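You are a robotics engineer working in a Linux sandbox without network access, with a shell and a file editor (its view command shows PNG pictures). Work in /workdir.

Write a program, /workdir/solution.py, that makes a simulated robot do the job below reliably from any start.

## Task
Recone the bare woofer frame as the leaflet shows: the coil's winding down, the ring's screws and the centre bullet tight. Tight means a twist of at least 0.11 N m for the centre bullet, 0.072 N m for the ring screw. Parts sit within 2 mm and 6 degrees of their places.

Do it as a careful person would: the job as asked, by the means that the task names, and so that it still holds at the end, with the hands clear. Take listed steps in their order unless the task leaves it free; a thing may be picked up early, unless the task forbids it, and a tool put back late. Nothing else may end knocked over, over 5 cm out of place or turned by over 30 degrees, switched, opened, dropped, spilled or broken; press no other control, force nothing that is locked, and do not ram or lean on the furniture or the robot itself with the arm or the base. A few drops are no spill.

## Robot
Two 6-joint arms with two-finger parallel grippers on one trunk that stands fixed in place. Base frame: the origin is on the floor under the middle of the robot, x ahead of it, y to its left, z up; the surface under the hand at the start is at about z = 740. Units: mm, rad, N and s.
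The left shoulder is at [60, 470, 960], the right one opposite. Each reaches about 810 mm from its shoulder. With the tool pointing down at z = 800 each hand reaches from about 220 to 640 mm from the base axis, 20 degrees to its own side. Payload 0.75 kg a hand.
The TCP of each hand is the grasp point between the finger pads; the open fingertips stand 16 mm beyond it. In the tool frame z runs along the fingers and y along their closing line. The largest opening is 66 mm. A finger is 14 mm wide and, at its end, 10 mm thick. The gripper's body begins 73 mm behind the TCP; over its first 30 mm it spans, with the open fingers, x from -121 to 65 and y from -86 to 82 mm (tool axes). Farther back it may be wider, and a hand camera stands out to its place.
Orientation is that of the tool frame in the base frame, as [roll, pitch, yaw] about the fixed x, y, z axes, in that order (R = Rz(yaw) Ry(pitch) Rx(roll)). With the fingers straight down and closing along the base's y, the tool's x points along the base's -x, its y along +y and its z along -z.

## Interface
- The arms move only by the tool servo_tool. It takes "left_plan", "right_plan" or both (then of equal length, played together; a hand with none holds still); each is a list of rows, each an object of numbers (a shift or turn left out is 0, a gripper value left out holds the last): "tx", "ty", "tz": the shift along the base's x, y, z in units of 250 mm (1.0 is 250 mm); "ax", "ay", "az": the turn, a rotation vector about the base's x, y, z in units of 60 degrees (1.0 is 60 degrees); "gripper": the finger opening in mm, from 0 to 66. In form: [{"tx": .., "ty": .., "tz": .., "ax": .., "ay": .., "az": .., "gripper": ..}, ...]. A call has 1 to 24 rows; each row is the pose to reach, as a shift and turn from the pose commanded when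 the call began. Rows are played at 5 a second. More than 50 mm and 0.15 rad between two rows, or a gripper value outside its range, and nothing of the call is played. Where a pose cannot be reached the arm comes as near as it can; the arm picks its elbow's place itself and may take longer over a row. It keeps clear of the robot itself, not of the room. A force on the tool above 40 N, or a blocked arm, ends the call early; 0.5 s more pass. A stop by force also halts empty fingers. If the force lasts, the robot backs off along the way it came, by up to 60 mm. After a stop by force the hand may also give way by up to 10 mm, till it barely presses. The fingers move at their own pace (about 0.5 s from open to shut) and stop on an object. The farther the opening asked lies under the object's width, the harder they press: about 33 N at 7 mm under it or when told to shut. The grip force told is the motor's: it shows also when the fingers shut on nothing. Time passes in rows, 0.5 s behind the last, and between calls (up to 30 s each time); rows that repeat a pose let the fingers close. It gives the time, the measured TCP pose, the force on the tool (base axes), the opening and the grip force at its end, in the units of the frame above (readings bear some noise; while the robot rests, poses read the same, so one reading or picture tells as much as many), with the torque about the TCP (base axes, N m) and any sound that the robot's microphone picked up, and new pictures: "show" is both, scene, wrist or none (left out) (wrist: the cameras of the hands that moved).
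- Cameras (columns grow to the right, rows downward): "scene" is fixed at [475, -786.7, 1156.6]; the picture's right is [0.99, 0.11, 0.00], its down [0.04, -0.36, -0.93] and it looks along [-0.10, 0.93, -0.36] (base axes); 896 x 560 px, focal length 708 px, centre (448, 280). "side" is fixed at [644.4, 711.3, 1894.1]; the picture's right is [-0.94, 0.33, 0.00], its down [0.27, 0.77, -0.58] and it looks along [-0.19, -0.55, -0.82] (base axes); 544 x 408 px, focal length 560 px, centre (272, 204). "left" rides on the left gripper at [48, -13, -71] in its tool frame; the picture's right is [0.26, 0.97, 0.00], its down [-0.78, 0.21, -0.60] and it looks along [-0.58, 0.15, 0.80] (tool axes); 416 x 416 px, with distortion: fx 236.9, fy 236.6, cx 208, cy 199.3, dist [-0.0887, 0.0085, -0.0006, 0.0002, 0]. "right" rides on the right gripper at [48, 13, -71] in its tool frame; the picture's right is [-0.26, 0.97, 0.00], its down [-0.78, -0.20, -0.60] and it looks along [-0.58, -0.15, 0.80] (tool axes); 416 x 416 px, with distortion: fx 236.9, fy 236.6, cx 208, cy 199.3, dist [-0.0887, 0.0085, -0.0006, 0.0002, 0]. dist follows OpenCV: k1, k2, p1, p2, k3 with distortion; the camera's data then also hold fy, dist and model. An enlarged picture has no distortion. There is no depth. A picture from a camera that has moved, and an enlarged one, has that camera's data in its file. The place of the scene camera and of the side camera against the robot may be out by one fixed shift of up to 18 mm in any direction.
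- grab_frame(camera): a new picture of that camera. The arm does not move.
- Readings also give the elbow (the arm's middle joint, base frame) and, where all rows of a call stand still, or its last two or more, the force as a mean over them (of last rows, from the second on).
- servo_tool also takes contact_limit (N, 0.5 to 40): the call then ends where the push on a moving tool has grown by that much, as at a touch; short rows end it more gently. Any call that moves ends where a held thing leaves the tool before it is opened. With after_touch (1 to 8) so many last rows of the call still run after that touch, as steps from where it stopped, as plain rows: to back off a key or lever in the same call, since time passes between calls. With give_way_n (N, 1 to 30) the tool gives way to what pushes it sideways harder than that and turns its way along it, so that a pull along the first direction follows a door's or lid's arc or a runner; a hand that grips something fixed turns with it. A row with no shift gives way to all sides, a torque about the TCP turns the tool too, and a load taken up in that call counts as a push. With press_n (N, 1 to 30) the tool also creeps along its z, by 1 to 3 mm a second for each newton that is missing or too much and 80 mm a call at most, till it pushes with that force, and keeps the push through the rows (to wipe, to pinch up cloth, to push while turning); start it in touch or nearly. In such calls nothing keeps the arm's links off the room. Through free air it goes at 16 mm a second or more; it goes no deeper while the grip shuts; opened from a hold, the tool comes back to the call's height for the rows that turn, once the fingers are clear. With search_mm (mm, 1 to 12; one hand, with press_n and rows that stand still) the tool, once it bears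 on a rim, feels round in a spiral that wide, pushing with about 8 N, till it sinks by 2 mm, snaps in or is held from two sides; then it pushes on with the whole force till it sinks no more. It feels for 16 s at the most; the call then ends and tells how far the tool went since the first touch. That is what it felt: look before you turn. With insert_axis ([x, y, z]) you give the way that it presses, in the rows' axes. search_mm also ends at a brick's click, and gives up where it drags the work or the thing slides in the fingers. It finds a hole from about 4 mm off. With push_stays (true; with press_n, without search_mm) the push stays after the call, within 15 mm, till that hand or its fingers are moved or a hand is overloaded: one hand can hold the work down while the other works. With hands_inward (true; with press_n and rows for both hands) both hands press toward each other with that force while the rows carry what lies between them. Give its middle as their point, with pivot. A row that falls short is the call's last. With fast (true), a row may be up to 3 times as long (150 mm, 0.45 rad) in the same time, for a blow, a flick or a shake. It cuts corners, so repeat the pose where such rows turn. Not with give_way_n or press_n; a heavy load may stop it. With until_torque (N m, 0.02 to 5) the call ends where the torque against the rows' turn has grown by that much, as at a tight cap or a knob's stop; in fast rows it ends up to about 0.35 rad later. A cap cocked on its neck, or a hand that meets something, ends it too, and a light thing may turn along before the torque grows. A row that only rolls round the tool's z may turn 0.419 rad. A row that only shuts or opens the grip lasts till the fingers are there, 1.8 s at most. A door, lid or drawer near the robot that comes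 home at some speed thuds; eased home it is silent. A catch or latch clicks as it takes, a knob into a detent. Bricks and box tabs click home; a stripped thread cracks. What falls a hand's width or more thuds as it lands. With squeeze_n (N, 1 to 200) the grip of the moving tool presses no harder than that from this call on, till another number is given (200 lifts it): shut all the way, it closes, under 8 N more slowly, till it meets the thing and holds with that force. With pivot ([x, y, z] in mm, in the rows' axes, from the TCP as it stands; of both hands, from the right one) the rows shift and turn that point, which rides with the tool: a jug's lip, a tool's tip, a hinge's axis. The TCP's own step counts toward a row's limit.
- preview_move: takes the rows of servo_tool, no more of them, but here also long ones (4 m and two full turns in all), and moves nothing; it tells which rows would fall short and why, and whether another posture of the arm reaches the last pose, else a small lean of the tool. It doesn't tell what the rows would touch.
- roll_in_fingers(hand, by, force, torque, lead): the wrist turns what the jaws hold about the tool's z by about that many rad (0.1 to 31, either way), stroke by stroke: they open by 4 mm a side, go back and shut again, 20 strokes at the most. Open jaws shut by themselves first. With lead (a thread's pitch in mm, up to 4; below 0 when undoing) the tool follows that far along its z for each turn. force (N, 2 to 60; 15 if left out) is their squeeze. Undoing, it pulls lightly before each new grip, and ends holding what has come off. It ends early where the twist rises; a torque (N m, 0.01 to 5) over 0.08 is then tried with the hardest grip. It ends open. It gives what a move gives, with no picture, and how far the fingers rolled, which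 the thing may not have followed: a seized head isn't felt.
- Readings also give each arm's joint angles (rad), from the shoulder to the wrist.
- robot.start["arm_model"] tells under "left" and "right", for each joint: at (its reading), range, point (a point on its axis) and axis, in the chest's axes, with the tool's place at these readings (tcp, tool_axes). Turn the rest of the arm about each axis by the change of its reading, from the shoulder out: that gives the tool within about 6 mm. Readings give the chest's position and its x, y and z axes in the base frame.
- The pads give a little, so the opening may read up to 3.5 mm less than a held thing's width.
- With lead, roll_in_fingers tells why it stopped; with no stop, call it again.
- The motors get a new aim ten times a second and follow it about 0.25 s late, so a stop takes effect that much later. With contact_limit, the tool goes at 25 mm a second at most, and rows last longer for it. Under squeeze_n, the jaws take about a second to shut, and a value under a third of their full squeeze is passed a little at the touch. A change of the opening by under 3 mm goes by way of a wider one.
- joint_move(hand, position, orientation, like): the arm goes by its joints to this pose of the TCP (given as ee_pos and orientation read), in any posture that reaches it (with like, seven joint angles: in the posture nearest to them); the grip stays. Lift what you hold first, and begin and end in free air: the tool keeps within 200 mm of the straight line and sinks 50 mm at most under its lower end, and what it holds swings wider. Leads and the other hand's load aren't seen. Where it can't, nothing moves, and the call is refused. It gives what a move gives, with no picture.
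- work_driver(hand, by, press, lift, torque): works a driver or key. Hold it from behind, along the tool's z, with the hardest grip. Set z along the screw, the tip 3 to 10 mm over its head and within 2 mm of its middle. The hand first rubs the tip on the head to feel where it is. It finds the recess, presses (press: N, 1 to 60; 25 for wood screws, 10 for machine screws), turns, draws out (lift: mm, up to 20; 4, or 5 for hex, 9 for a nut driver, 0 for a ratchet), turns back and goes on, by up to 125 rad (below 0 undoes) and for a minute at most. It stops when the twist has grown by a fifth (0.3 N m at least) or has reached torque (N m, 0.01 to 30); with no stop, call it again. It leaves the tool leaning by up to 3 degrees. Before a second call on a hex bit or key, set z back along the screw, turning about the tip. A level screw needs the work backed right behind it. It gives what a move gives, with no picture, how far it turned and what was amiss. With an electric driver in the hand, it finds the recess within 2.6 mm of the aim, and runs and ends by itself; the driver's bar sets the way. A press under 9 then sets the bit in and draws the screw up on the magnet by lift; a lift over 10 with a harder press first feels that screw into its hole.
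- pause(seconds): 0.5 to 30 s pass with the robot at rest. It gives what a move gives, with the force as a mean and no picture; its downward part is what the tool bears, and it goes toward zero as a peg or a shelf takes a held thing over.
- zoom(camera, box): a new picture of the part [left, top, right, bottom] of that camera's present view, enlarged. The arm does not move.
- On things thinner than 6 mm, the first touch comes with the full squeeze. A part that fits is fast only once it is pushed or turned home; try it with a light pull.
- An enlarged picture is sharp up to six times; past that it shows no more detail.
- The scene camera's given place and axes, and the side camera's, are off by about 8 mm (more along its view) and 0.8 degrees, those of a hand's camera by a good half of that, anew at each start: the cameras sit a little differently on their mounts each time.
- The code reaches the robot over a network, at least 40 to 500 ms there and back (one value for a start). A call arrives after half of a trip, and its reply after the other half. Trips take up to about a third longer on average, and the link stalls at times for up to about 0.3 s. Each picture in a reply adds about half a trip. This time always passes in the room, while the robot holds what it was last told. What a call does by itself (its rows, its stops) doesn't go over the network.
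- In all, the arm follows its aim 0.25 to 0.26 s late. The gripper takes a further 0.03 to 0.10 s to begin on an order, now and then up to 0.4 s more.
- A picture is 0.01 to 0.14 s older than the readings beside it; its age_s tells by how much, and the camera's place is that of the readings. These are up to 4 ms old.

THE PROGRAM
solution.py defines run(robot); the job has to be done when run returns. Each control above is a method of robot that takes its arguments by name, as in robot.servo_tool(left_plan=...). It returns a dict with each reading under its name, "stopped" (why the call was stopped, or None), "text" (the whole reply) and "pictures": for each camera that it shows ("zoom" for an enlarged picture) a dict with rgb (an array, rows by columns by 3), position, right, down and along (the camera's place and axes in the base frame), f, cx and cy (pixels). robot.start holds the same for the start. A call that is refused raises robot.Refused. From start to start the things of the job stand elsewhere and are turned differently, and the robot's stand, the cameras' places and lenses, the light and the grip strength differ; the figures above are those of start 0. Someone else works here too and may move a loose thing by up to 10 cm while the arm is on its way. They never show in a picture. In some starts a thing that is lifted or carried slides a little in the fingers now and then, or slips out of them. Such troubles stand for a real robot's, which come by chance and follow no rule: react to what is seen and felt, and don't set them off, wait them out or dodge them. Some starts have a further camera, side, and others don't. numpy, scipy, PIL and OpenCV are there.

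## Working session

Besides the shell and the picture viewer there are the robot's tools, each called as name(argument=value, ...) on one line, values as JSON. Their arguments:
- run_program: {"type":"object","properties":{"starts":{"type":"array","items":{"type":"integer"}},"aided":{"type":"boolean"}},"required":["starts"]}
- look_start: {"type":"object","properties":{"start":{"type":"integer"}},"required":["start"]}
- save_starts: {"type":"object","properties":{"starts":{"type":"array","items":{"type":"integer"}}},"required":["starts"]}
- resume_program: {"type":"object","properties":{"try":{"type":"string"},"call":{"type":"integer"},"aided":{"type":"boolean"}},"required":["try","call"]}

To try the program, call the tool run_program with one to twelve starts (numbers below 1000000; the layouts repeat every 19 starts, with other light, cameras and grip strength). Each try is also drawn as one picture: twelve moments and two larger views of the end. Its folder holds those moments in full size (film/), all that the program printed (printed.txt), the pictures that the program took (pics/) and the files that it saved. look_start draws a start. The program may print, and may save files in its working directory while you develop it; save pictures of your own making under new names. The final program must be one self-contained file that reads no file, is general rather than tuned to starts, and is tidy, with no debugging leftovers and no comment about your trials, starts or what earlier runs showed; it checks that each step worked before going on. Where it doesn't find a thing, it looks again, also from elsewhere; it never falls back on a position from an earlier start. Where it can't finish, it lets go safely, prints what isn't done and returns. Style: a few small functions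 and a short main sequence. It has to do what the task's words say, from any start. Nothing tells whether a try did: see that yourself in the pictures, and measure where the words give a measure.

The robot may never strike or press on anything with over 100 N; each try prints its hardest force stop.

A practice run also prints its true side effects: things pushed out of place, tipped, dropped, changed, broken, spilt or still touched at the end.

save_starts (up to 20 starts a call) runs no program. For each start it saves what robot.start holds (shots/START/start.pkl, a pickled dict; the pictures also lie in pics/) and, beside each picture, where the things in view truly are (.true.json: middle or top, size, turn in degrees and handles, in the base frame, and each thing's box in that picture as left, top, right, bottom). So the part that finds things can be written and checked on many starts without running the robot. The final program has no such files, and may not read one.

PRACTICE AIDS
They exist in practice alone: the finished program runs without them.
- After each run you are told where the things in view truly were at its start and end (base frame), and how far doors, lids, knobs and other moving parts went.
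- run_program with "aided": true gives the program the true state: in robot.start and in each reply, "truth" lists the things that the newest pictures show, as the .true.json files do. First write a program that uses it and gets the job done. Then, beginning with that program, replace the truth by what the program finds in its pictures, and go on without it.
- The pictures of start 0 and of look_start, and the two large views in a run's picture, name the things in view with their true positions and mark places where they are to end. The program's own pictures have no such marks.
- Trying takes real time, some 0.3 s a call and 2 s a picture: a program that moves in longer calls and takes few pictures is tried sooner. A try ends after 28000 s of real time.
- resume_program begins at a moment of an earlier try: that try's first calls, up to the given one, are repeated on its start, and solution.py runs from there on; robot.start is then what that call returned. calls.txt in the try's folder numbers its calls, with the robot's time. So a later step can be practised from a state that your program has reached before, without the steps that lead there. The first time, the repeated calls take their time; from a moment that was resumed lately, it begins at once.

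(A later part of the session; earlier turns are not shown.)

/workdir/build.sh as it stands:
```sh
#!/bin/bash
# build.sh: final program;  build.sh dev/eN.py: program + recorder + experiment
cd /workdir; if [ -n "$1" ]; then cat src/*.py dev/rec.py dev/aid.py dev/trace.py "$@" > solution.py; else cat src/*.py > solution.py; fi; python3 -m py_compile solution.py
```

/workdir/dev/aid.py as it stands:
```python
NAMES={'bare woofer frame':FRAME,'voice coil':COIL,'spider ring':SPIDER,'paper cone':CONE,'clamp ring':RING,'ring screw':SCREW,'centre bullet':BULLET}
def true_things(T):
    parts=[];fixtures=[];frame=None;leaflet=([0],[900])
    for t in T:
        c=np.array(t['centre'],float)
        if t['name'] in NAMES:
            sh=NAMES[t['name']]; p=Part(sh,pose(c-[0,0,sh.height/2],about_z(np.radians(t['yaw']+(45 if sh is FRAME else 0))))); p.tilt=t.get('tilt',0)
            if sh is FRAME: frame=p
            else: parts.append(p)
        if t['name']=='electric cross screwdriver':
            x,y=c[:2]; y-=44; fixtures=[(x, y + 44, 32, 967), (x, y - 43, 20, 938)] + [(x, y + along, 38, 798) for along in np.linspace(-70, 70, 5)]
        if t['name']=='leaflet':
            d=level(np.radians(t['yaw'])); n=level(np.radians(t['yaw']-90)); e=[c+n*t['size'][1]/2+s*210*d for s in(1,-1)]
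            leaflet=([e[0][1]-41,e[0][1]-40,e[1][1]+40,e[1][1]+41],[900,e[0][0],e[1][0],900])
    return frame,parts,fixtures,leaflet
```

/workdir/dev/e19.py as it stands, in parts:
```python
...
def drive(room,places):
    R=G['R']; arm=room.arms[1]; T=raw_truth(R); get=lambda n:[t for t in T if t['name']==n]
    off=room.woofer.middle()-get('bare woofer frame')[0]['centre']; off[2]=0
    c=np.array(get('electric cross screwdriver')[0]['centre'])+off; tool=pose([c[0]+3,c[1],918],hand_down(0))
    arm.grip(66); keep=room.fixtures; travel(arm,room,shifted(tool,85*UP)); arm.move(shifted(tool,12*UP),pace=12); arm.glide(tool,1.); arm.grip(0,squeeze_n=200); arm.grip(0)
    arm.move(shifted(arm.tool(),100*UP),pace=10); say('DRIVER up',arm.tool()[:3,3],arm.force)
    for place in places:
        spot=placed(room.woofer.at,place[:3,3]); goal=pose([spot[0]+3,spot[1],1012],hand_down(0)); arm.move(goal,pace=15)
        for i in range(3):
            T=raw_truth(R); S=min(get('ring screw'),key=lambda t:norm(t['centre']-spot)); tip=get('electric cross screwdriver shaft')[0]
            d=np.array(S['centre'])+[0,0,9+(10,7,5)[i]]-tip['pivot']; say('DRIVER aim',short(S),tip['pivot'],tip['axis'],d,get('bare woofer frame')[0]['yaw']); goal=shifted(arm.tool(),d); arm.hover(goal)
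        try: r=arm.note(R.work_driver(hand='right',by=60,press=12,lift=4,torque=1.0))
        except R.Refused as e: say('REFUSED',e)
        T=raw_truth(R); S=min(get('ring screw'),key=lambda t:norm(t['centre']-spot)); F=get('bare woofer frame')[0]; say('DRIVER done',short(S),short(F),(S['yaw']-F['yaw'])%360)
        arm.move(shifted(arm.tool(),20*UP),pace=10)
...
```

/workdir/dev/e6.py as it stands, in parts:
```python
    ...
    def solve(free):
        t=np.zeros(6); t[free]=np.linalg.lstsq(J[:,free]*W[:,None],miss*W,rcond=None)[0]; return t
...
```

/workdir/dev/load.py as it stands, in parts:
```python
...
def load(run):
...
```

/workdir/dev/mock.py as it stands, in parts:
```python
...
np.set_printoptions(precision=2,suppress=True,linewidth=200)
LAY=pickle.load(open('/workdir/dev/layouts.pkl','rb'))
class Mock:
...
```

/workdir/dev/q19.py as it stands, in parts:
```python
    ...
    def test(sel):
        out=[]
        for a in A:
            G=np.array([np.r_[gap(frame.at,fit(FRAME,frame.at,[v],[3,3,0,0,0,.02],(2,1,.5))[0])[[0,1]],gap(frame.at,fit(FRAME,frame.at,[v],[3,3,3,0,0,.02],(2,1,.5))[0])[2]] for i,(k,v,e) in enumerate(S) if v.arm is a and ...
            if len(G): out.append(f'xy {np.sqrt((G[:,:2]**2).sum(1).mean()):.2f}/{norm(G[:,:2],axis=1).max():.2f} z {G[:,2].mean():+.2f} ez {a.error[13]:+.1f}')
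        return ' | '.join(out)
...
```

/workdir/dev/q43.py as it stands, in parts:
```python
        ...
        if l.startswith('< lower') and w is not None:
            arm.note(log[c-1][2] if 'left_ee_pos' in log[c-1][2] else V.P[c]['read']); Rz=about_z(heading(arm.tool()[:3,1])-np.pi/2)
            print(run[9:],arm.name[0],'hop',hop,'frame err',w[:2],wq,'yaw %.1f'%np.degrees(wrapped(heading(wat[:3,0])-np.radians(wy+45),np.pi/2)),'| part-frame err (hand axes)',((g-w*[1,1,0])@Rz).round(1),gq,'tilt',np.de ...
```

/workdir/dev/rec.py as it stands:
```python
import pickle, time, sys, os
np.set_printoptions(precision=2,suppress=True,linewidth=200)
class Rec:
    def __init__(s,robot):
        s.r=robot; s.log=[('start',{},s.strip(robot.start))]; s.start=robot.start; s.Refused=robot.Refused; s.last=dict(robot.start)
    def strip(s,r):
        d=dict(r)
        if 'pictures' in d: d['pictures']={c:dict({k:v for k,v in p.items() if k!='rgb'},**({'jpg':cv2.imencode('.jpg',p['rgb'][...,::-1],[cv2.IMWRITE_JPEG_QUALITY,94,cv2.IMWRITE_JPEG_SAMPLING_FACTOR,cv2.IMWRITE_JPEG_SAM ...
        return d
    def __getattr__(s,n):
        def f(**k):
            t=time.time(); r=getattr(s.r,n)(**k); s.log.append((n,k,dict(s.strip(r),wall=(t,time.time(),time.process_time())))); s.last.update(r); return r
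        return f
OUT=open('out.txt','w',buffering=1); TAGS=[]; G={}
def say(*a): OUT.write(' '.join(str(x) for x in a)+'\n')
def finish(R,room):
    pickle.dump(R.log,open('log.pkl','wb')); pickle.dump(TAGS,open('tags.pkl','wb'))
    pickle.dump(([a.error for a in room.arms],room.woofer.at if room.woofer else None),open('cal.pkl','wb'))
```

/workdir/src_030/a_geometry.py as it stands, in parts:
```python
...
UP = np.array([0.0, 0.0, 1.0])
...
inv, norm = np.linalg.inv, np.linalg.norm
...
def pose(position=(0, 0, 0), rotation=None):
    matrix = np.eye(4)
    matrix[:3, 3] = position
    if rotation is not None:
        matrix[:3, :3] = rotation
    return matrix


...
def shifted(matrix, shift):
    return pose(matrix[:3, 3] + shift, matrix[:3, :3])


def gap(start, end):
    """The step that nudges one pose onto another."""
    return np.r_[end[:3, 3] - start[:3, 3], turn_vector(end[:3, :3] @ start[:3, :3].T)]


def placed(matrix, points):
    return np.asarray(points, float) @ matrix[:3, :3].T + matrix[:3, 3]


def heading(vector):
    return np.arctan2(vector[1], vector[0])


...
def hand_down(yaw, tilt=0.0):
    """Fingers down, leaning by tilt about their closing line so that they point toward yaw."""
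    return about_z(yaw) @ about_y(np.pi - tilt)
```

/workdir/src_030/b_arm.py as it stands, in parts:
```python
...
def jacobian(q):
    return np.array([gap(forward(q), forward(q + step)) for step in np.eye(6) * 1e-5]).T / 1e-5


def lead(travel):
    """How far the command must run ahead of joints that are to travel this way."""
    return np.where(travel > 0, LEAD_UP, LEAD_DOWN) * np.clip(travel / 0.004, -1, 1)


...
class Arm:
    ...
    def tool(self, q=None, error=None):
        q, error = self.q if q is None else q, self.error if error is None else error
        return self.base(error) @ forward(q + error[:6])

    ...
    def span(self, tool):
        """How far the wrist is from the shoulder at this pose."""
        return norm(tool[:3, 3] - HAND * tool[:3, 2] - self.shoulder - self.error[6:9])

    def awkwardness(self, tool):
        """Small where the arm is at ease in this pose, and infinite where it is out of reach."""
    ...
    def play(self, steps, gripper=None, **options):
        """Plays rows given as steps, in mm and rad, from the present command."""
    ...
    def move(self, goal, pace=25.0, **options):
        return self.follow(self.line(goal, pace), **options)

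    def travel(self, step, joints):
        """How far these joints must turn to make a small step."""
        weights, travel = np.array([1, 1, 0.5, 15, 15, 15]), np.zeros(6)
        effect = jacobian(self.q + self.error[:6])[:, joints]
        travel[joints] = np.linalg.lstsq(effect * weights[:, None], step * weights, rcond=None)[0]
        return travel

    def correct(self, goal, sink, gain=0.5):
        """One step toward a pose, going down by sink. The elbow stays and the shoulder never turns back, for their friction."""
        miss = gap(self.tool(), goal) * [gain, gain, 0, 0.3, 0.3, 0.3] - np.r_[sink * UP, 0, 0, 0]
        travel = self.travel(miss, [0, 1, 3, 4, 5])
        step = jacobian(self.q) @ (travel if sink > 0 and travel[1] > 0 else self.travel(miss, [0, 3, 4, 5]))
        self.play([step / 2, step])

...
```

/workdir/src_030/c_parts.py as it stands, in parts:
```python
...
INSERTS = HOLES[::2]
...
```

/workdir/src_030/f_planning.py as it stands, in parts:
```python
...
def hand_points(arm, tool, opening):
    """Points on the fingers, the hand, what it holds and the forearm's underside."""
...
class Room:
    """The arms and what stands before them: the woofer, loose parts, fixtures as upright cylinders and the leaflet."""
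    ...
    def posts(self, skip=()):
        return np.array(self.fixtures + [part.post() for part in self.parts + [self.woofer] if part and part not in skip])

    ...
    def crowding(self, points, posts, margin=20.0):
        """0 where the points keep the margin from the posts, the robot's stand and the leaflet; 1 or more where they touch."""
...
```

```bash
cd /workdir && python3 dev/q43.py ring $(ls runs | grep ^030); python3 dev/q44.py ring 030_start49 030_start51 030_start39 030_start43 030_start44
```

```text
38 r hop 0 frame err [-2.6  0.4] 0.75 yaw 0.5 | part-frame err (hand axes) [ 0.1 -0.3  0.3] 0.71 tilt [-0.6 -0. ] true 1 yaw 0.2 | hop [0. 0.] -> 1.9 433
39 r hop 0 frame err [-5.6  0.1] 0.7 yaw 0.1 | part-frame err (hand axes) [-0.5  0.2  0.7] 0.63 tilt [0.  0.3] true 0 yaw -0.0 | hop [0. 0.] -> 4.71 285
41 r hop 0 frame err [ 2.9 -4.4] 0.7 yaw -0.4 | part-frame err (hand axes) [-0.4 -0.8  1.2] 0.62 tilt [-0.4 -0.1] true 0 yaw -0.7 | hop [0. 0.] -> 3.2 265
42 r hop 0 frame err [ 0.5 -4.3] 0.62 yaw -0.3 | part-frame err (hand axes) [-1.  -0.8  0.5] 0.56 tilt [-0.1  0.5] true 1 yaw -0.6 | hop [0. 0.] -> 2.34 361
43 r hop 0 frame err [4.3 4.3] 0.85 yaw 0.3 | part-frame err (hand axes) [-0.7  0.2  0.4] 0.58 tilt [-0.  0.] true 0 yaw 0.4 | hop [0. 0.] -> 4.08 285
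44 r hop 0 frame err [-2.  -1.5] 0.78 yaw -0.4 | part-frame err (hand axes) [ 1.2  0.3 -0.3] 0.71 tilt [-0.8  0. ] true 1 yaw -0.0 | hop [0. 0.] -> 1.59 312
48 r hop 0 frame err [-2.8  1. ] 0.89 yaw -0.1 | part-frame err (hand axes) [0.3 0.1 0.7] 0.73 tilt [0.1 0.2] true 0 yaw 0.1 | hop [0. 0.] -> 2.5 392
49 r hop 0 frame err [-1.6  0.7] 0.76 yaw -0.3 | part-frame err (hand axes) [-0.2  0.2  0.7] 0.48 tilt [0.1 0.2] true 0 yaw -0.4 | hop [0. 0.] -> 4.44 359
49 l hop 0 frame err [-1.4  0.3] 0.76 yaw -0.4 | part-frame err (hand axes) [0.9 0.  0.8] 0.6 tilt [ 0.1 -0.5] true 1 yaw -0.4 | hop [0. 0.] -> 5.1 507
49 l hop 1 frame err [-1.3  0.3] 0.8 yaw -0.4 | part-frame err (hand axes) [0.4 0.  1.9] 0.42 tilt [-0.   0.3] true 0 yaw 0.0 | hop [-1.2  0.5] -> 5.67 527
49 l hop 2 frame err [-1.3  0.4] 0.81 yaw -0.4 | part-frame err (hand axes) [-0.   0.1  1.2] 0.6 tilt [-0.1 -0.6] true 1 yaw 0.0 | hop [ 1.2 -0.6] -> 4.79 546
49 l hop 0 frame err [-1.3  0.4] 0.8 yaw -0.1 | part-frame err (hand axes) [-1.1  0.6  1. ] 0.73 tilt [-0.5  0.2] true 1 yaw 0.1 | hop [0. 0.] -> 4.72 602
49 l hop 0 frame err [-1.3  0.4] 0.77 yaw -0.2 | part-frame err (hand axes) [-0.2  0.6  0.9] 0.73 tilt [0.1 0.3] true 0 yaw -0.3 | hop [0. 0.] -> 4.91 656
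51 r hop 0 frame err [ 3.8 -2.2] 0.77 yaw -0.5 | part-frame err (hand axes) [ 0.9 -0.5 -0.1] 0.67 tilt [-0.6 -0.3] true 1 yaw -0.8 | hop [0. 0.] -> 3.75 322
51 r hop 0 frame err [ 3.8 -2.1] 0.67 yaw -0.6 | part-frame err (hand axes) [-0.9  0.1  0.6] 0.61 tilt [-0.3 -0.2] true 1 yaw -0.2 | hop [0. 0.] -> 4.35 381
51 r hop 0 frame err [ 3.7 -2.1] 0.88 yaw -0.6 | part-frame err (hand axes) [-0.8 -0.4  0.9] 0.64 tilt [-0.3  0. ] true 0 yaw -1.0 | hop [0. 0.] -> 4.32 437
51 r hop 0 frame err [ 4.  -3.2] 0.77 yaw -0.6 | part-frame err (hand axes) [0.9 0.  1.1] 0.76 tilt [0.2 0.3] true 0 yaw -0.7 | hop [0. 0.] -> 1.97 489
52 r hop 0 frame err [ 4.7 -3. ] 0.68 yaw 0.2 | part-frame err (hand axes) [ 0.1 -1.   0.6] 0.67 tilt [-0.3  0.2] true 0 yaw -0.2 | hop [0. 0.] -> 3.64 356
54 r hop 0 frame err [-2.2  1.3] 0.88 yaw 0.1 | part-frame err (hand axes) [ 0.3 -0.2  0.3] 0.75 tilt [-0.5 -0.3] true 1 yaw -0.3 | hop [0. 0.] -> 2.56 282
55 r hop 0 frame err [0.9 0.6] 0.83 yaw -0.4 | part-frame err (hand axes) [ 0.7 -0.5 -0.3] 0.71 tilt [-0.2 -0.3] true 0 yaw -0.2 | hop [0. 0.] -> 3.35 338
49 r 0 rad [-0.1 -1. ] (0.5 0.7 3.5) (0.5 0.9 2.9) (0.3 1.6 1.6) (0.5 1.6 0.7) (0.4 1.1 -0.2) (0.3 1.0 -0.4) (-0.4 1.3 -1.6) -> 4.44
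49 l 0 rad [-0.2  1. ] (1.6 0.1 4.8) (1.5 -0.3 2.4) (1.1 -0.3 1.1) (1.1 -0.7 0.2) (0.9 0.6 0.4) (0.7 0.6 0.3) (0.6 0.7 0.1) -> 5.1
49 l 1 rad [-0.2  1. ] (0.1 -0.3 4.0) (-0.3 0.0 2.3) (-1.3 0.4 1.9) (-1.5 0.4 1.4) (-1.6 0.6 1.2) (-1.4 0.6 1.0) (-0.6 0.6 1.0) -> 5.67
49 l 2 rad [-0.2  1. ] (1.8 -0.5 3.5) (2.0 -0.9 2.6) (1.6 -0.2 2.5) (1.7 -0.7 1.8) (1.7 -0.1 0.2) (1.8 -0.4 -1.1) (0.9 -0.3 -2.7) -> 4.79
49 l 0 rad [ 0.9 -0.4] (0.7 -1.0 3.5) (0.8 -0.8 2.8) (-0.8 -0.3 0.2) (-1.3 -0.0 -1.2) (-0.6 -0.6 -1.3) (-0.6 -0.6 -1.5) (-0.4 -0.8 -1.6) -> 4.72
49 l 0 rad [ 0.3 -1. ] (-0.5 0.6 2.4) (-0.7 1.0 1.2) (-0.6 0.8 1.0) (-0.7 0.8 0.7) (-0.1 -1.2 1.1) (-0.2 -0.9 0.6) (-0.3 -0.5 0.2) -> 4.91
51 r 0 rad [0.9 0.5] (-0.2 -1.3 4.9) (-0.6 -0.3 2.5) (-0.5 -0.2 2.3) (-0.4 -0.1 2.2) (1.3 0.2 1.4) (1.2 0.2 1.1) (-0.9 0.3 0.7) -> 3.75
51 r 0 rad [ 1. -0.] (-1.3 0.6 4.7) (-1.6 0.5 2.3) (-2.2 0.4 0.2) (-0.0 0.4 -0.1) (0.1 0.4 -0.2) (0.4 -0.5 0.1) (0.4 -0.6 -0.1) -> 4.35
51 r 0 rad [ 1. -0.] (-2.2 -1.3 1.8) (-1.8 -1.2 1.6) (-1.0 -0.3 1.2) (0.1 0.3 0.2) (0.1 0.2 0.2) (0.2 0.2 0.0) (0.1 0.1 -0.2) -> 4.32
51 r 0 rad [0.9 0.4] (0.3 -0.5 4.1) (0.3 -0.4 3.9) (0.0 -0.0 3.6) (0.9 0.3 3.1) (0.8 0.4 2.9) (0.8 0.5 2.6) (-0.3 0.3 1.9) -> 1.97
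39 r 0 rad [ 0.1 -1. ] (0.0 1.5 5.0) (0.2 1.2 3.3) (0.3 0.9 0.9) (0.2 0.6 1.0) (0.4 0.1 1.2) (0.2 -0.6 -1.2) (-0.0 -1.7 -1.4) -> 4.71
43 r 0 rad [-0.1 -1. ] (0.0 0.4 4.7) (-0.7 -0.5 4.5) (-0.6 -0.5 4.1) (-0.9 1.0 -0.3) (-0.9 1.0 -0.4) (-0.9 1.0 -0.5) (-0.9 1.0 -0.7) -> 4.08
44 r 0 rad [ 1.  -0.2] (0.1 0.2 4.7) (-1.2 0.9 0.5) (-1.3 1.0 0.3) (-1.2 1.0 0.0) (0.6 0.9 -0.3) (0.4 0.8 -0.6) (-0.9 0.5 -1.5) -> 1.59
```

```bash
cd /workdir
cat > dev/e21.py <<'EOF'
# descent controllers, in free air over the frame
def job(R):
    room=Room(R); room.woofer,room.parts,room.fixtures,room.leaflet=true_things(pickle.load(open('/workdir/dev/layouts.pkl','rb'))[min(range(19),key=lambda k:norm(np.array([t for t in LAY[k] if t['name']=='bare woofer frame'][0]['centre'])-[t for t in R.start['truth'] if t['name']=='bare woofer frame'][0]['centre']))])
    rng=np.random.default_rng(int(abs(R.start['left_ee_pos'][0])*100)); D=[]
    for arm in room.arms:
        for rep in range(3):
            spot=placed(room.woofer.at,INSERTS[rng.integers(4)]*rng.integers(2)+105*UP); O=[]
            for _ in range(60):
                T=pose(spot,hand_down(rng.uniform(-3.14,3.14),rng.uniform(0,.4)))
                c=max(arm.awkwardness(T),arm.awkwardness(shifted(T,55*UP)))+room.crowding(hand_points(arm,T,20),room.posts([room.woofer])); O.append((c+rng.random()*.05,T))
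            c,Gl=min(O,key=lambda o:o[0])
            if c>.8: continue
            travel(arm,room,shifted(Gl,60*UP))
            for v in rng.permutation(list('0ABCDF')):
                gain=rng.choice([.35,.6,.85]); P=[]; rec=lambda:P.append(np.r_[gap(Gl,arm.tool()),arm.lag,arm.q])
                if v=='0':
                    arm.move(shifted(Gl,14*UP),pace=15); rec()
                    for count in range(14):
                        miss=gap(arm.tool(),shifted(Gl,2*UP))
                        if norm(miss[:2])<.4+.1*max(0,count-6) and miss[2]>-.6 or miss[2]>1: break
                        arm.correct(shifted(Gl,2*UP),-.5*miss[2]*(miss[2]<-.6)); rec()
                    while P[-1][2]>1: arm.correct(Gl,2.5,gain=.3); rec()
                else:
                    s,n={'A':(8,5),'B':(12,4),'C':(5,6),'D':(6,5),'F':(8,5)}[v]; arm.move(shifted(Gl,(s*n-2)*UP),pace=15); rec(); led=np.zeros(6)
                    for left in range(n,0,-1):
                        miss=gap(arm.tool(),Gl); sink=-miss[2]/left
                        if v=='D': arm.correct(Gl,sink,gain=gain)
                        else:
                            step=miss*[gain,gain,1/left,.3,.3,.3]
                            if v=='F':
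                                tr=np.linalg.solve(jacobian(arm.q),step); new=lead(tr*4)*[1,0,0,1,0,0]*.7; step=step+jacobian(arm.q)@(new-led); led=new
                            arm.play([step/2,step])
                        rec()
                D.append((v,gain,heading(Gl[:3,3]-arm.shoulder),arm.span(Gl),np.array(P))); say(v,gain,P[-1][:3])
                arm.move(shifted(Gl,60*UP))
    pickle.dump(D,open('D.pkl','wb'))
LAY=pickle.load(open('/workdir/dev/layouts.pkl','rb'))
def run(robot): recorded(robot,job)
EOF
./build.sh dev/e21.py && cat > /tmp/t21.py <<'EOF'
import sys; sys.argv=['x']
exec(open('/workdir/dev/mock.py').read())
import os; os.chdir('/tmp')
R=Mock(1); R.start['truth']=LAY[1]; CUR[0]=None
def say(*a): pass
def recorded(r,j): j(r)
exec(open('/workdir/dev/e21.py').read()); run(R); print(R.clock,R.calls,R.worst)
EOF
python3 /tmp/t21.py
```

```text
380.1999999999991 269 (0, '')
```

```bash
cd /workdir && ls && wc -l src/*.py && cat dev/e21.py
```

```text
__pycache__
build.sh
dev
mont.py
pics
runs
shots
solution.py
src
src_026
src_028
src_029
src_030
start0
v
   87 src/a_geometry.py
  182 src/b_arm.py
  145 src/c_parts.py
  131 src/d_vision.py
  144 src/e_finding.py
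  177 src/f_planning.py
   69 src/g_calibrate.py
  108 src/h_survey.py
  233 src/i_handling.py
   60 src/z_main.py
 1336 total
# descent controllers, in free air over the frame
def job(R):
    room=Room(R); room.woofer,room.parts,room.fixtures,room.leaflet=true_things(pickle.load(open('/workdir/dev/layouts.pkl','rb'))[min(range(19),key=lambda k:norm(np.array([t for t in LAY[k] if t['name']=='bare woofer frame'][0]['centre'])-[t for t in R.start['truth'] if t['name']=='bare woofer frame'][0]['centre']))])
    rng=np.random.default_rng(int(abs(R.start['left_ee_pos'][0])*100)); D=[]
    for arm in room.arms:
        for rep in range(3):
            spot=placed(room.woofer.at,INSERTS[rng.integers(4)]*rng.integers(2)+105*UP); O=[]
            for _ in range(60):
                T=pose(spot,hand_down(rng.uniform(-3.14,3.14),rng.uniform(0,.4)))
                c=max(arm.awkwardness(T),arm.awkwardness(shifted(T,55*UP)))+room.crowding(hand_points(arm,T,20),room.posts([room.woofer])); O.append((c+rng.random()*.05,T))
            c,Gl=min(O,key=lambda o:o[0])
            if c>.8: continue
            travel(arm,room,shifted(Gl,60*UP))
            for v in rng.permutation(list('0ABCDF')):
                gain=rng.choice([.35,.6,.85]); P=[]; rec=lambda:P.append(np.r_[gap(Gl,arm.tool()),arm.lag,arm.q])
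                if v=='0':
                    arm.move(shifted(Gl,14*UP),pace=15); rec()
                    for count in range(14):
                        miss=gap(arm.tool(),shifted(Gl,2*UP))
                        if norm(miss[:2])<.4+.1*max(0,count-6) and miss[2]>-.6 or miss[2]>1: break
                        arm.correct(shifted(Gl,2*UP),-.5*miss[2]*(miss[2]<-.6)); rec()
                    while P[-1][2]>1: arm.correct(Gl,2.5,gain=.3); rec()
                else:
                    s,n={'A':(8,5),'B':(12,4),'C':(5,6),'D':(6,5),'F':(8,5)}[v]; arm.move(shifted(Gl,(s*n-2)*UP),pace=15); rec(); led=np.zeros(6)
                    for left in range(n,0,-1):
                        miss=gap(arm.tool(),Gl); sink=-miss[2]/left
                        if v=='D': arm.correct(Gl,sink,gain=gain)
                        else:
                            step=miss*[gain,gain,1/left,.3,.3,.3]
                            if v=='F':
                                tr=np.linalg.solve(jacobian(arm.q),step); new=lead(tr*4)*[1,0,0,1,0,0]*.7; step=step+jacobian(arm.q)@(new-led); led=new
                            arm.play([step/2,step])
                        rec()
                D.append((v,gain,heading(Gl[:3,3]-arm.shoulder),arm.span(Gl),np.array(P))); say(v,gain,P[-1][:3])
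                arm.move(shifted(Gl,60*UP))
    pickle.dump(D,open('D.pkl','wb'))
LAY=pickle.load(open('/workdir/dev/layouts.pkl','rb'))
def run(robot): recorded(robot,job)
```

```bash
cd /workdir && cat src/a_geometry.py src/b_arm.py
```

```text
"""Recone the woofer: coil, spider, cone, clamp ring, four screws, centre bullet.

The arms' readings are off by millimetres and degrees, so each arm is first calibrated on the woofer
frame with its hand camera. Parts are located, on the bench and in the fingers, by fitting their outlines.
Lengths are in mm; poses are 4 x 4 matrices in the base frame.
"""
from contextlib import suppress
from dataclasses import dataclass
from itertools import combinations, islice, product, zip_longest

import cv2
import numpy as np
from scipy.optimize import least_squares, linear_sum_assignment
from scipy.spatial.transform import Rotation

BENCH = 740.0
RIM = 805.0
TALLEST = 970.0
UP = np.array([0.0, 0.0, 1.0])
CHANCE = np.random.default_rng(0)
inv, norm = np.linalg.inv, np.linalg.norm


class Trouble(Exception):
    """A step could not be done."""


# ---------------------------------------------------------------- geometry

def turn(vector):
    return cv2.Rodrigues(np.array(vector, float))[0]


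def turn_vector(rotation):
    return Rotation.from_matrix(rotation).as_rotvec()


def about_y(angle):
    return turn([0, angle, 0])


def about_z(angle):
    return turn([0, 0, angle])


def pose(position=(0, 0, 0), rotation=None):
    matrix = np.eye(4)
    matrix[:3, 3] = position
    if rotation is not None:
        matrix[:3, :3] = rotation
    return matrix


def nudged(matrix, step):
    """The pose shifted by step[:3] and turned about its own origin by step[3:], both in the outer axes."""
    return pose(matrix[:3, 3] + step[:3], turn(step[3:]) @ matrix[:3, :3])


def shifted(matrix, shift):
    return pose(matrix[:3, 3] + shift, matrix[:3, :3])


def gap(start, end):
    """The step that nudges one pose onto another."""
    return np.r_[end[:3, 3] - start[:3, 3], turn_vector(end[:3, :3] @ start[:3, :3].T)]


def placed(matrix, points):
    return np.asarray(points, float) @ matrix[:3, :3].T + matrix[:3, 3]


def heading(vector):
    return np.arctan2(vector[1], vector[0])


def level(angle):
    return np.stack([np.cos(angle), np.sin(angle), np.zeros_like(angle)], -1)


def wrapped(angle, period=2 * np.pi):
    return (angle + period / 2) % period - period / 2


def hand_down(yaw, tilt=0.0):
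    """Fingers down, leaning by tilt about their closing line so that they point toward yaw."""
    return about_z(yaw) @ about_y(np.pi - tilt)


# ---------------------------------------------------------------- arms

UPPER_ARM, UPPER_ARM_BEND, FOREARM, HAND = 305.85, 0.196, 300.0, 199.8
REACH = 597.0
JOINT_GIVE = np.array([4.0, 7.5, 5.0, 25.0, 13.0, 0.0]) / 1000  # rad of lag for each N m
LEAD_UP = np.array([1.5, 8.0, 5.0, 2.0, 4.0, 2.0]) / 1000  # lag at which friction lets a joint go
LEAD_DOWN = np.array([1.5, 22.0, 5.0, 2.0, 4.0, 2.0]) / 1000
EASE = np.array([0, -30.5, -6.5, 0, 0, 0]) / 1000  # how far the command is ahead where friction bears none of the arm's weight
TIP = np.array([3.3, 0, 16])  # the middle of the fingers' ends
ROW_UNITS = np.repeat([250, np.pi / 3], 3)
DEGREE = np.pi / 180
ERROR_SPREAD = np.r_[np.array([1, 1, 1, 3, 3, 3]) * DEGREE, [4.0] * 3, [0.5 * DEGREE] * 2, [4.0] * 3, [0.5 * DEGREE] * 3]


def forward(q):
    """The tool's pose, seen from the shoulder, at these six joint angles."""
    waist, pitch = about_z(q[0]), q[1] + q[2]
    wrist = waist @ (UPPER_ARM * about_y(q[1] + UPPER_ARM_BEND)[:, 2] + FOREARM * about_y(pitch)[:, 2])
    rotation = waist @ about_y(pitch) @ about_z(q[3]) @ about_y(q[4]) @ about_z(q[5])
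    return pose(wrist + HAND * rotation[:, 2], rotation)


def backward(tool):
    """The joint angles, elbow up, for a tool pose seen from the shoulder."""
    wrist = tool[:3, 3] - HAND * tool[:3, 2]
    span = min(norm(wrist), UPPER_ARM + FOREARM - 1e-3)
    bend = np.arccos((span ** 2 - UPPER_ARM ** 2 - FOREARM ** 2) / (2 * UPPER_ARM * FOREARM))
    upper = np.arctan2(norm(wrist[:2]), wrist[2]) - np.arctan2(FOREARM * np.sin(bend), UPPER_ARM + FOREARM * np.cos(bend))
    rest = (about_z(heading(wrist)) @ about_y(upper + bend)).T @ tool[:3, :3]
    return np.array([heading(wrist), upper - UPPER_ARM_BEND, bend + UPPER_ARM_BEND, heading(rest[:, 2]),
                     np.arccos(np.clip(rest[2, 2], -1, 1)), np.arctan2(rest[2, 1], -rest[2, 0])])


def jacobian(q):
    return np.array([gap(forward(q), forward(q + step)) for step in np.eye(6) * 1e-5]).T / 1e-5


def lead(travel):
    """How far the command must run ahead of joints that are to travel this way."""
    return np.where(travel > 0, LEAD_UP, LEAD_DOWN) * np.clip(travel / 0.004, -1, 1)


def camera_pose(picture):
    axes = np.array([picture["right"], picture["down"], picture["along"]]).T
    return pose(picture["position"], Rotation.from_matrix(axes).as_matrix())


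class Arm:
    """One arm. Its poses are true ones: the readings, corrected by the calibrated errors."""

    def __init__(self, robot, name):
        self.robot, self.name = robot, name
        self.side = 1 if name == "left" else -1
        self.shoulder = np.array(robot.start["arm_model"][name]["point"][1]) + robot.start["chest position"]
        self.error = np.zeros(len(ERROR_SPREAD))
        self.load, self.sightings, self.resting = None, [], False
        self.lens = robot.start["pictures"][name]
        self.note(robot.start)
        self.command = forward(self.q)
        self.mount = inv(shifted(forward(self.q), self.shoulder)) @ camera_pose(self.lens)

    def note(self, reply):
        rotation = Rotation.from_euler("xyz", reply[self.name + "_orientation"]).as_matrix()
        self.q = backward(pose(reply[self.name + "_ee_pos"] - self.shoulder, rotation))
        self.opening, self.angles = reply[self.name + "_gripper_width"], list(reply[self.name + "_joint angles"])
        self.reply, self.force = reply, np.array(reply[self.name + "_wrist_force"])
        moment = reply[self.name + "_moment"] - np.cross(HAND * rotation[:, 2], self.force) / 1000
        self.lag = -JOINT_GIVE * (jacobian(self.q).T @ np.r_[self.force / 1000, moment])
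        return reply

    def base(self, error):
        return pose(self.shoulder + error[6:9], turn([error[9], error[10], 0]))

    def tool(self, q=None, error=None):
        q, error = self.q if q is None else q, self.error if error is None else error
        return self.base(error) @ forward(q + error[:6])

    def eye(self, error=None):
        """The hand camera's pose in the tool frame."""
        return nudged(self.mount, (self.error if error is None else error)[11:])

    def joints(self, tool):
        return backward(inv(self.base(self.error)) @ tool) - self.error[:6]

    def span(self, tool):
        """How far the wrist is from the shoulder at this pose."""
        return norm(tool[:3, 3] - HAND * tool[:3, 2] - self.shoulder - self.error[6:9])

    def awkwardness(self, tool):
        """Small where the arm is at ease in this pose, and infinite where it is out of reach."""
        if not 200 < self.span(tool) < REACH:
            return np.inf
        q = self.joints(tool)
        if abs(q[3]) > 1.6 or not 0.3 < q[4] < 2.1 or abs(q[5]) > 2.85:
            return np.inf
        return 0.03 * abs(q[3]) + 0.015 * abs(q[5]) + 0.3 * max(0, (self.span(tool) - 555) / 30) ** 2

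    def play(self, steps, gripper=None, **options):
        """Plays rows given as steps, in mm and rad, from the present command."""
        rows = [dict(zip(("tx", "ty", "tz", "ax", "ay", "az"), map(float, step / ROW_UNITS))) for step in steps]
        if gripper is not None:
            rows = [dict(row, gripper=float(gripper)) for row in rows]
        reply = self.note(self.robot.servo_tool(**{self.name + "_plan": rows}, **options))
        self.command = nudged(self.command, steps[-1])
        if self.load and self.opening < 0.35 * self.load.shape.width:
            lost, self.load = self.load, None
            raise Trouble(f"the {lost.shape.name} slipped out of the fingers")
        return reply

    def order(self, command, like):
        """Commands a pose outright, as the arm reads it. Only from here to the next stop is the command known exactly."""
        position, angles = command[:3, 3] + self.shoulder, Rotation.from_matrix(command[:3, :3]).as_euler("xyz")
        self.note(self.robot.joint_move(hand=self.name, position=position.tolist(), orientation=angles.tolist(), like=like))
        self.command = command

    def follow(self, path, **options):
        """Plays a path of joint angles, leading each joint so that friction does not bend it."""
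        for first in range(0, len(path), 22):
            part, command = [self.q] + path[first:first + 22], forward(self.q + self.lag)
            steps = [gap(command, forward(b + lead((b - a) * len(path)))) for a, b in zip(part, part[1:])]
            if self.play([steps[0] / 2] + steps + steps[-1:], **options)["stopped"]:
                return False
        return True

    def line(self, goal, pace=25.0, start=None):
        start = self.tool() if start is None else start
        step = gap(start, goal)
        count = int(max(norm(step[:3]) / pace, norm(step[3:]) / 0.09)) + 1
        return [self.joints(nudged(start, step * (i + 1) / count)) for i in range(count)]

    def arc(self, goal, start=None):
        start, end = self.q if start is None else self.joints(start), self.joints(goal)
        poses = [forward(q) for q in np.linspace(start, end, 9)]
        steps = np.array([gap(a, b) for a, b in zip(poses, poses[1:])])
        count = int(8 * max(norm(steps[:, :3], axis=1).max() / 28, norm(steps[:, 3:], axis=1).max() / 0.11)) + 1
        return list(np.linspace(start, end, count + 1)[1:])

    def move(self, goal, pace=25.0, **options):
        return self.follow(self.line(goal, pace), **options)

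    def travel(self, step, joints):
        """How far these joints must turn to make a small step."""
        weights, travel = np.array([1, 1, 0.5, 15, 15, 15]), np.zeros(6)
        effect = jacobian(self.q + self.error[:6])[:, joints]
        travel[joints] = np.linalg.lstsq(effect * weights[:, None], step * weights, rcond=None)[0]
        return travel

    def correct(self, goal, sink, gain=0.5):
        """One step toward a pose, going down by sink. The elbow stays and the shoulder never turns back, for their friction."""
        miss = gap(self.tool(), goal) * [gain, gain, 0, 0.3, 0.3, 0.3] - np.r_[sink * UP, 0, 0, 0]
        travel = self.travel(miss, [0, 1, 3, 4, 5])
        step = jacobian(self.q) @ (travel if sink > 0 and travel[1] > 0 else self.travel(miss, [0, 3, 4, 5]))
        self.play([step / 2, step])

    def glide(self, goal, tolerance=0.5, tries=14):
        """Homes in on a pose from above."""
        for count in range(tries):
            miss = gap(self.tool(), goal)
            if norm(miss[:2]) < tolerance + 0.1 * max(0, count - 6) and miss[2] > -0.6:
                break
            self.correct(goal, -0.5 * miss[2] * (miss[2] < -0.6))
        return gap(self.tool(), goal)

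    def hover(self, goal):
        """Homes in on a near pose by waist and wrist. The shoulder is only urged toward its height, so that a touch bends nothing."""
        for count in range(4):
            miss = gap(self.tool(), goal)
            if count and norm(miss[:2]) < 0.7 and miss[2] > -3:
                break
            travel = np.clip(self.travel(miss * [1, 1, 0, 1, 1, 1], [0, 3, 4, 5]), -0.03, 0.03)
            aim = self.q + travel + EASE * (0.3 + self.span(goal) / 760)
            aim[1:3] += np.clip(-0.006 * miss[2], -0.011, 0.023), self.joints(goal)[2] - self.q[2]
            led, eased = (gap(self.command, forward(aim + share * lead(travel))) for share in (1, 0))
            self.play([led, led, eased])

    def relax(self):
        """Stops pushing: the command goes to where the arm is."""
        self.follow([self.q])

    def grip(self, opening, **options):
        return self.play([np.zeros(6)] * 2, gripper=opening, **options)
```

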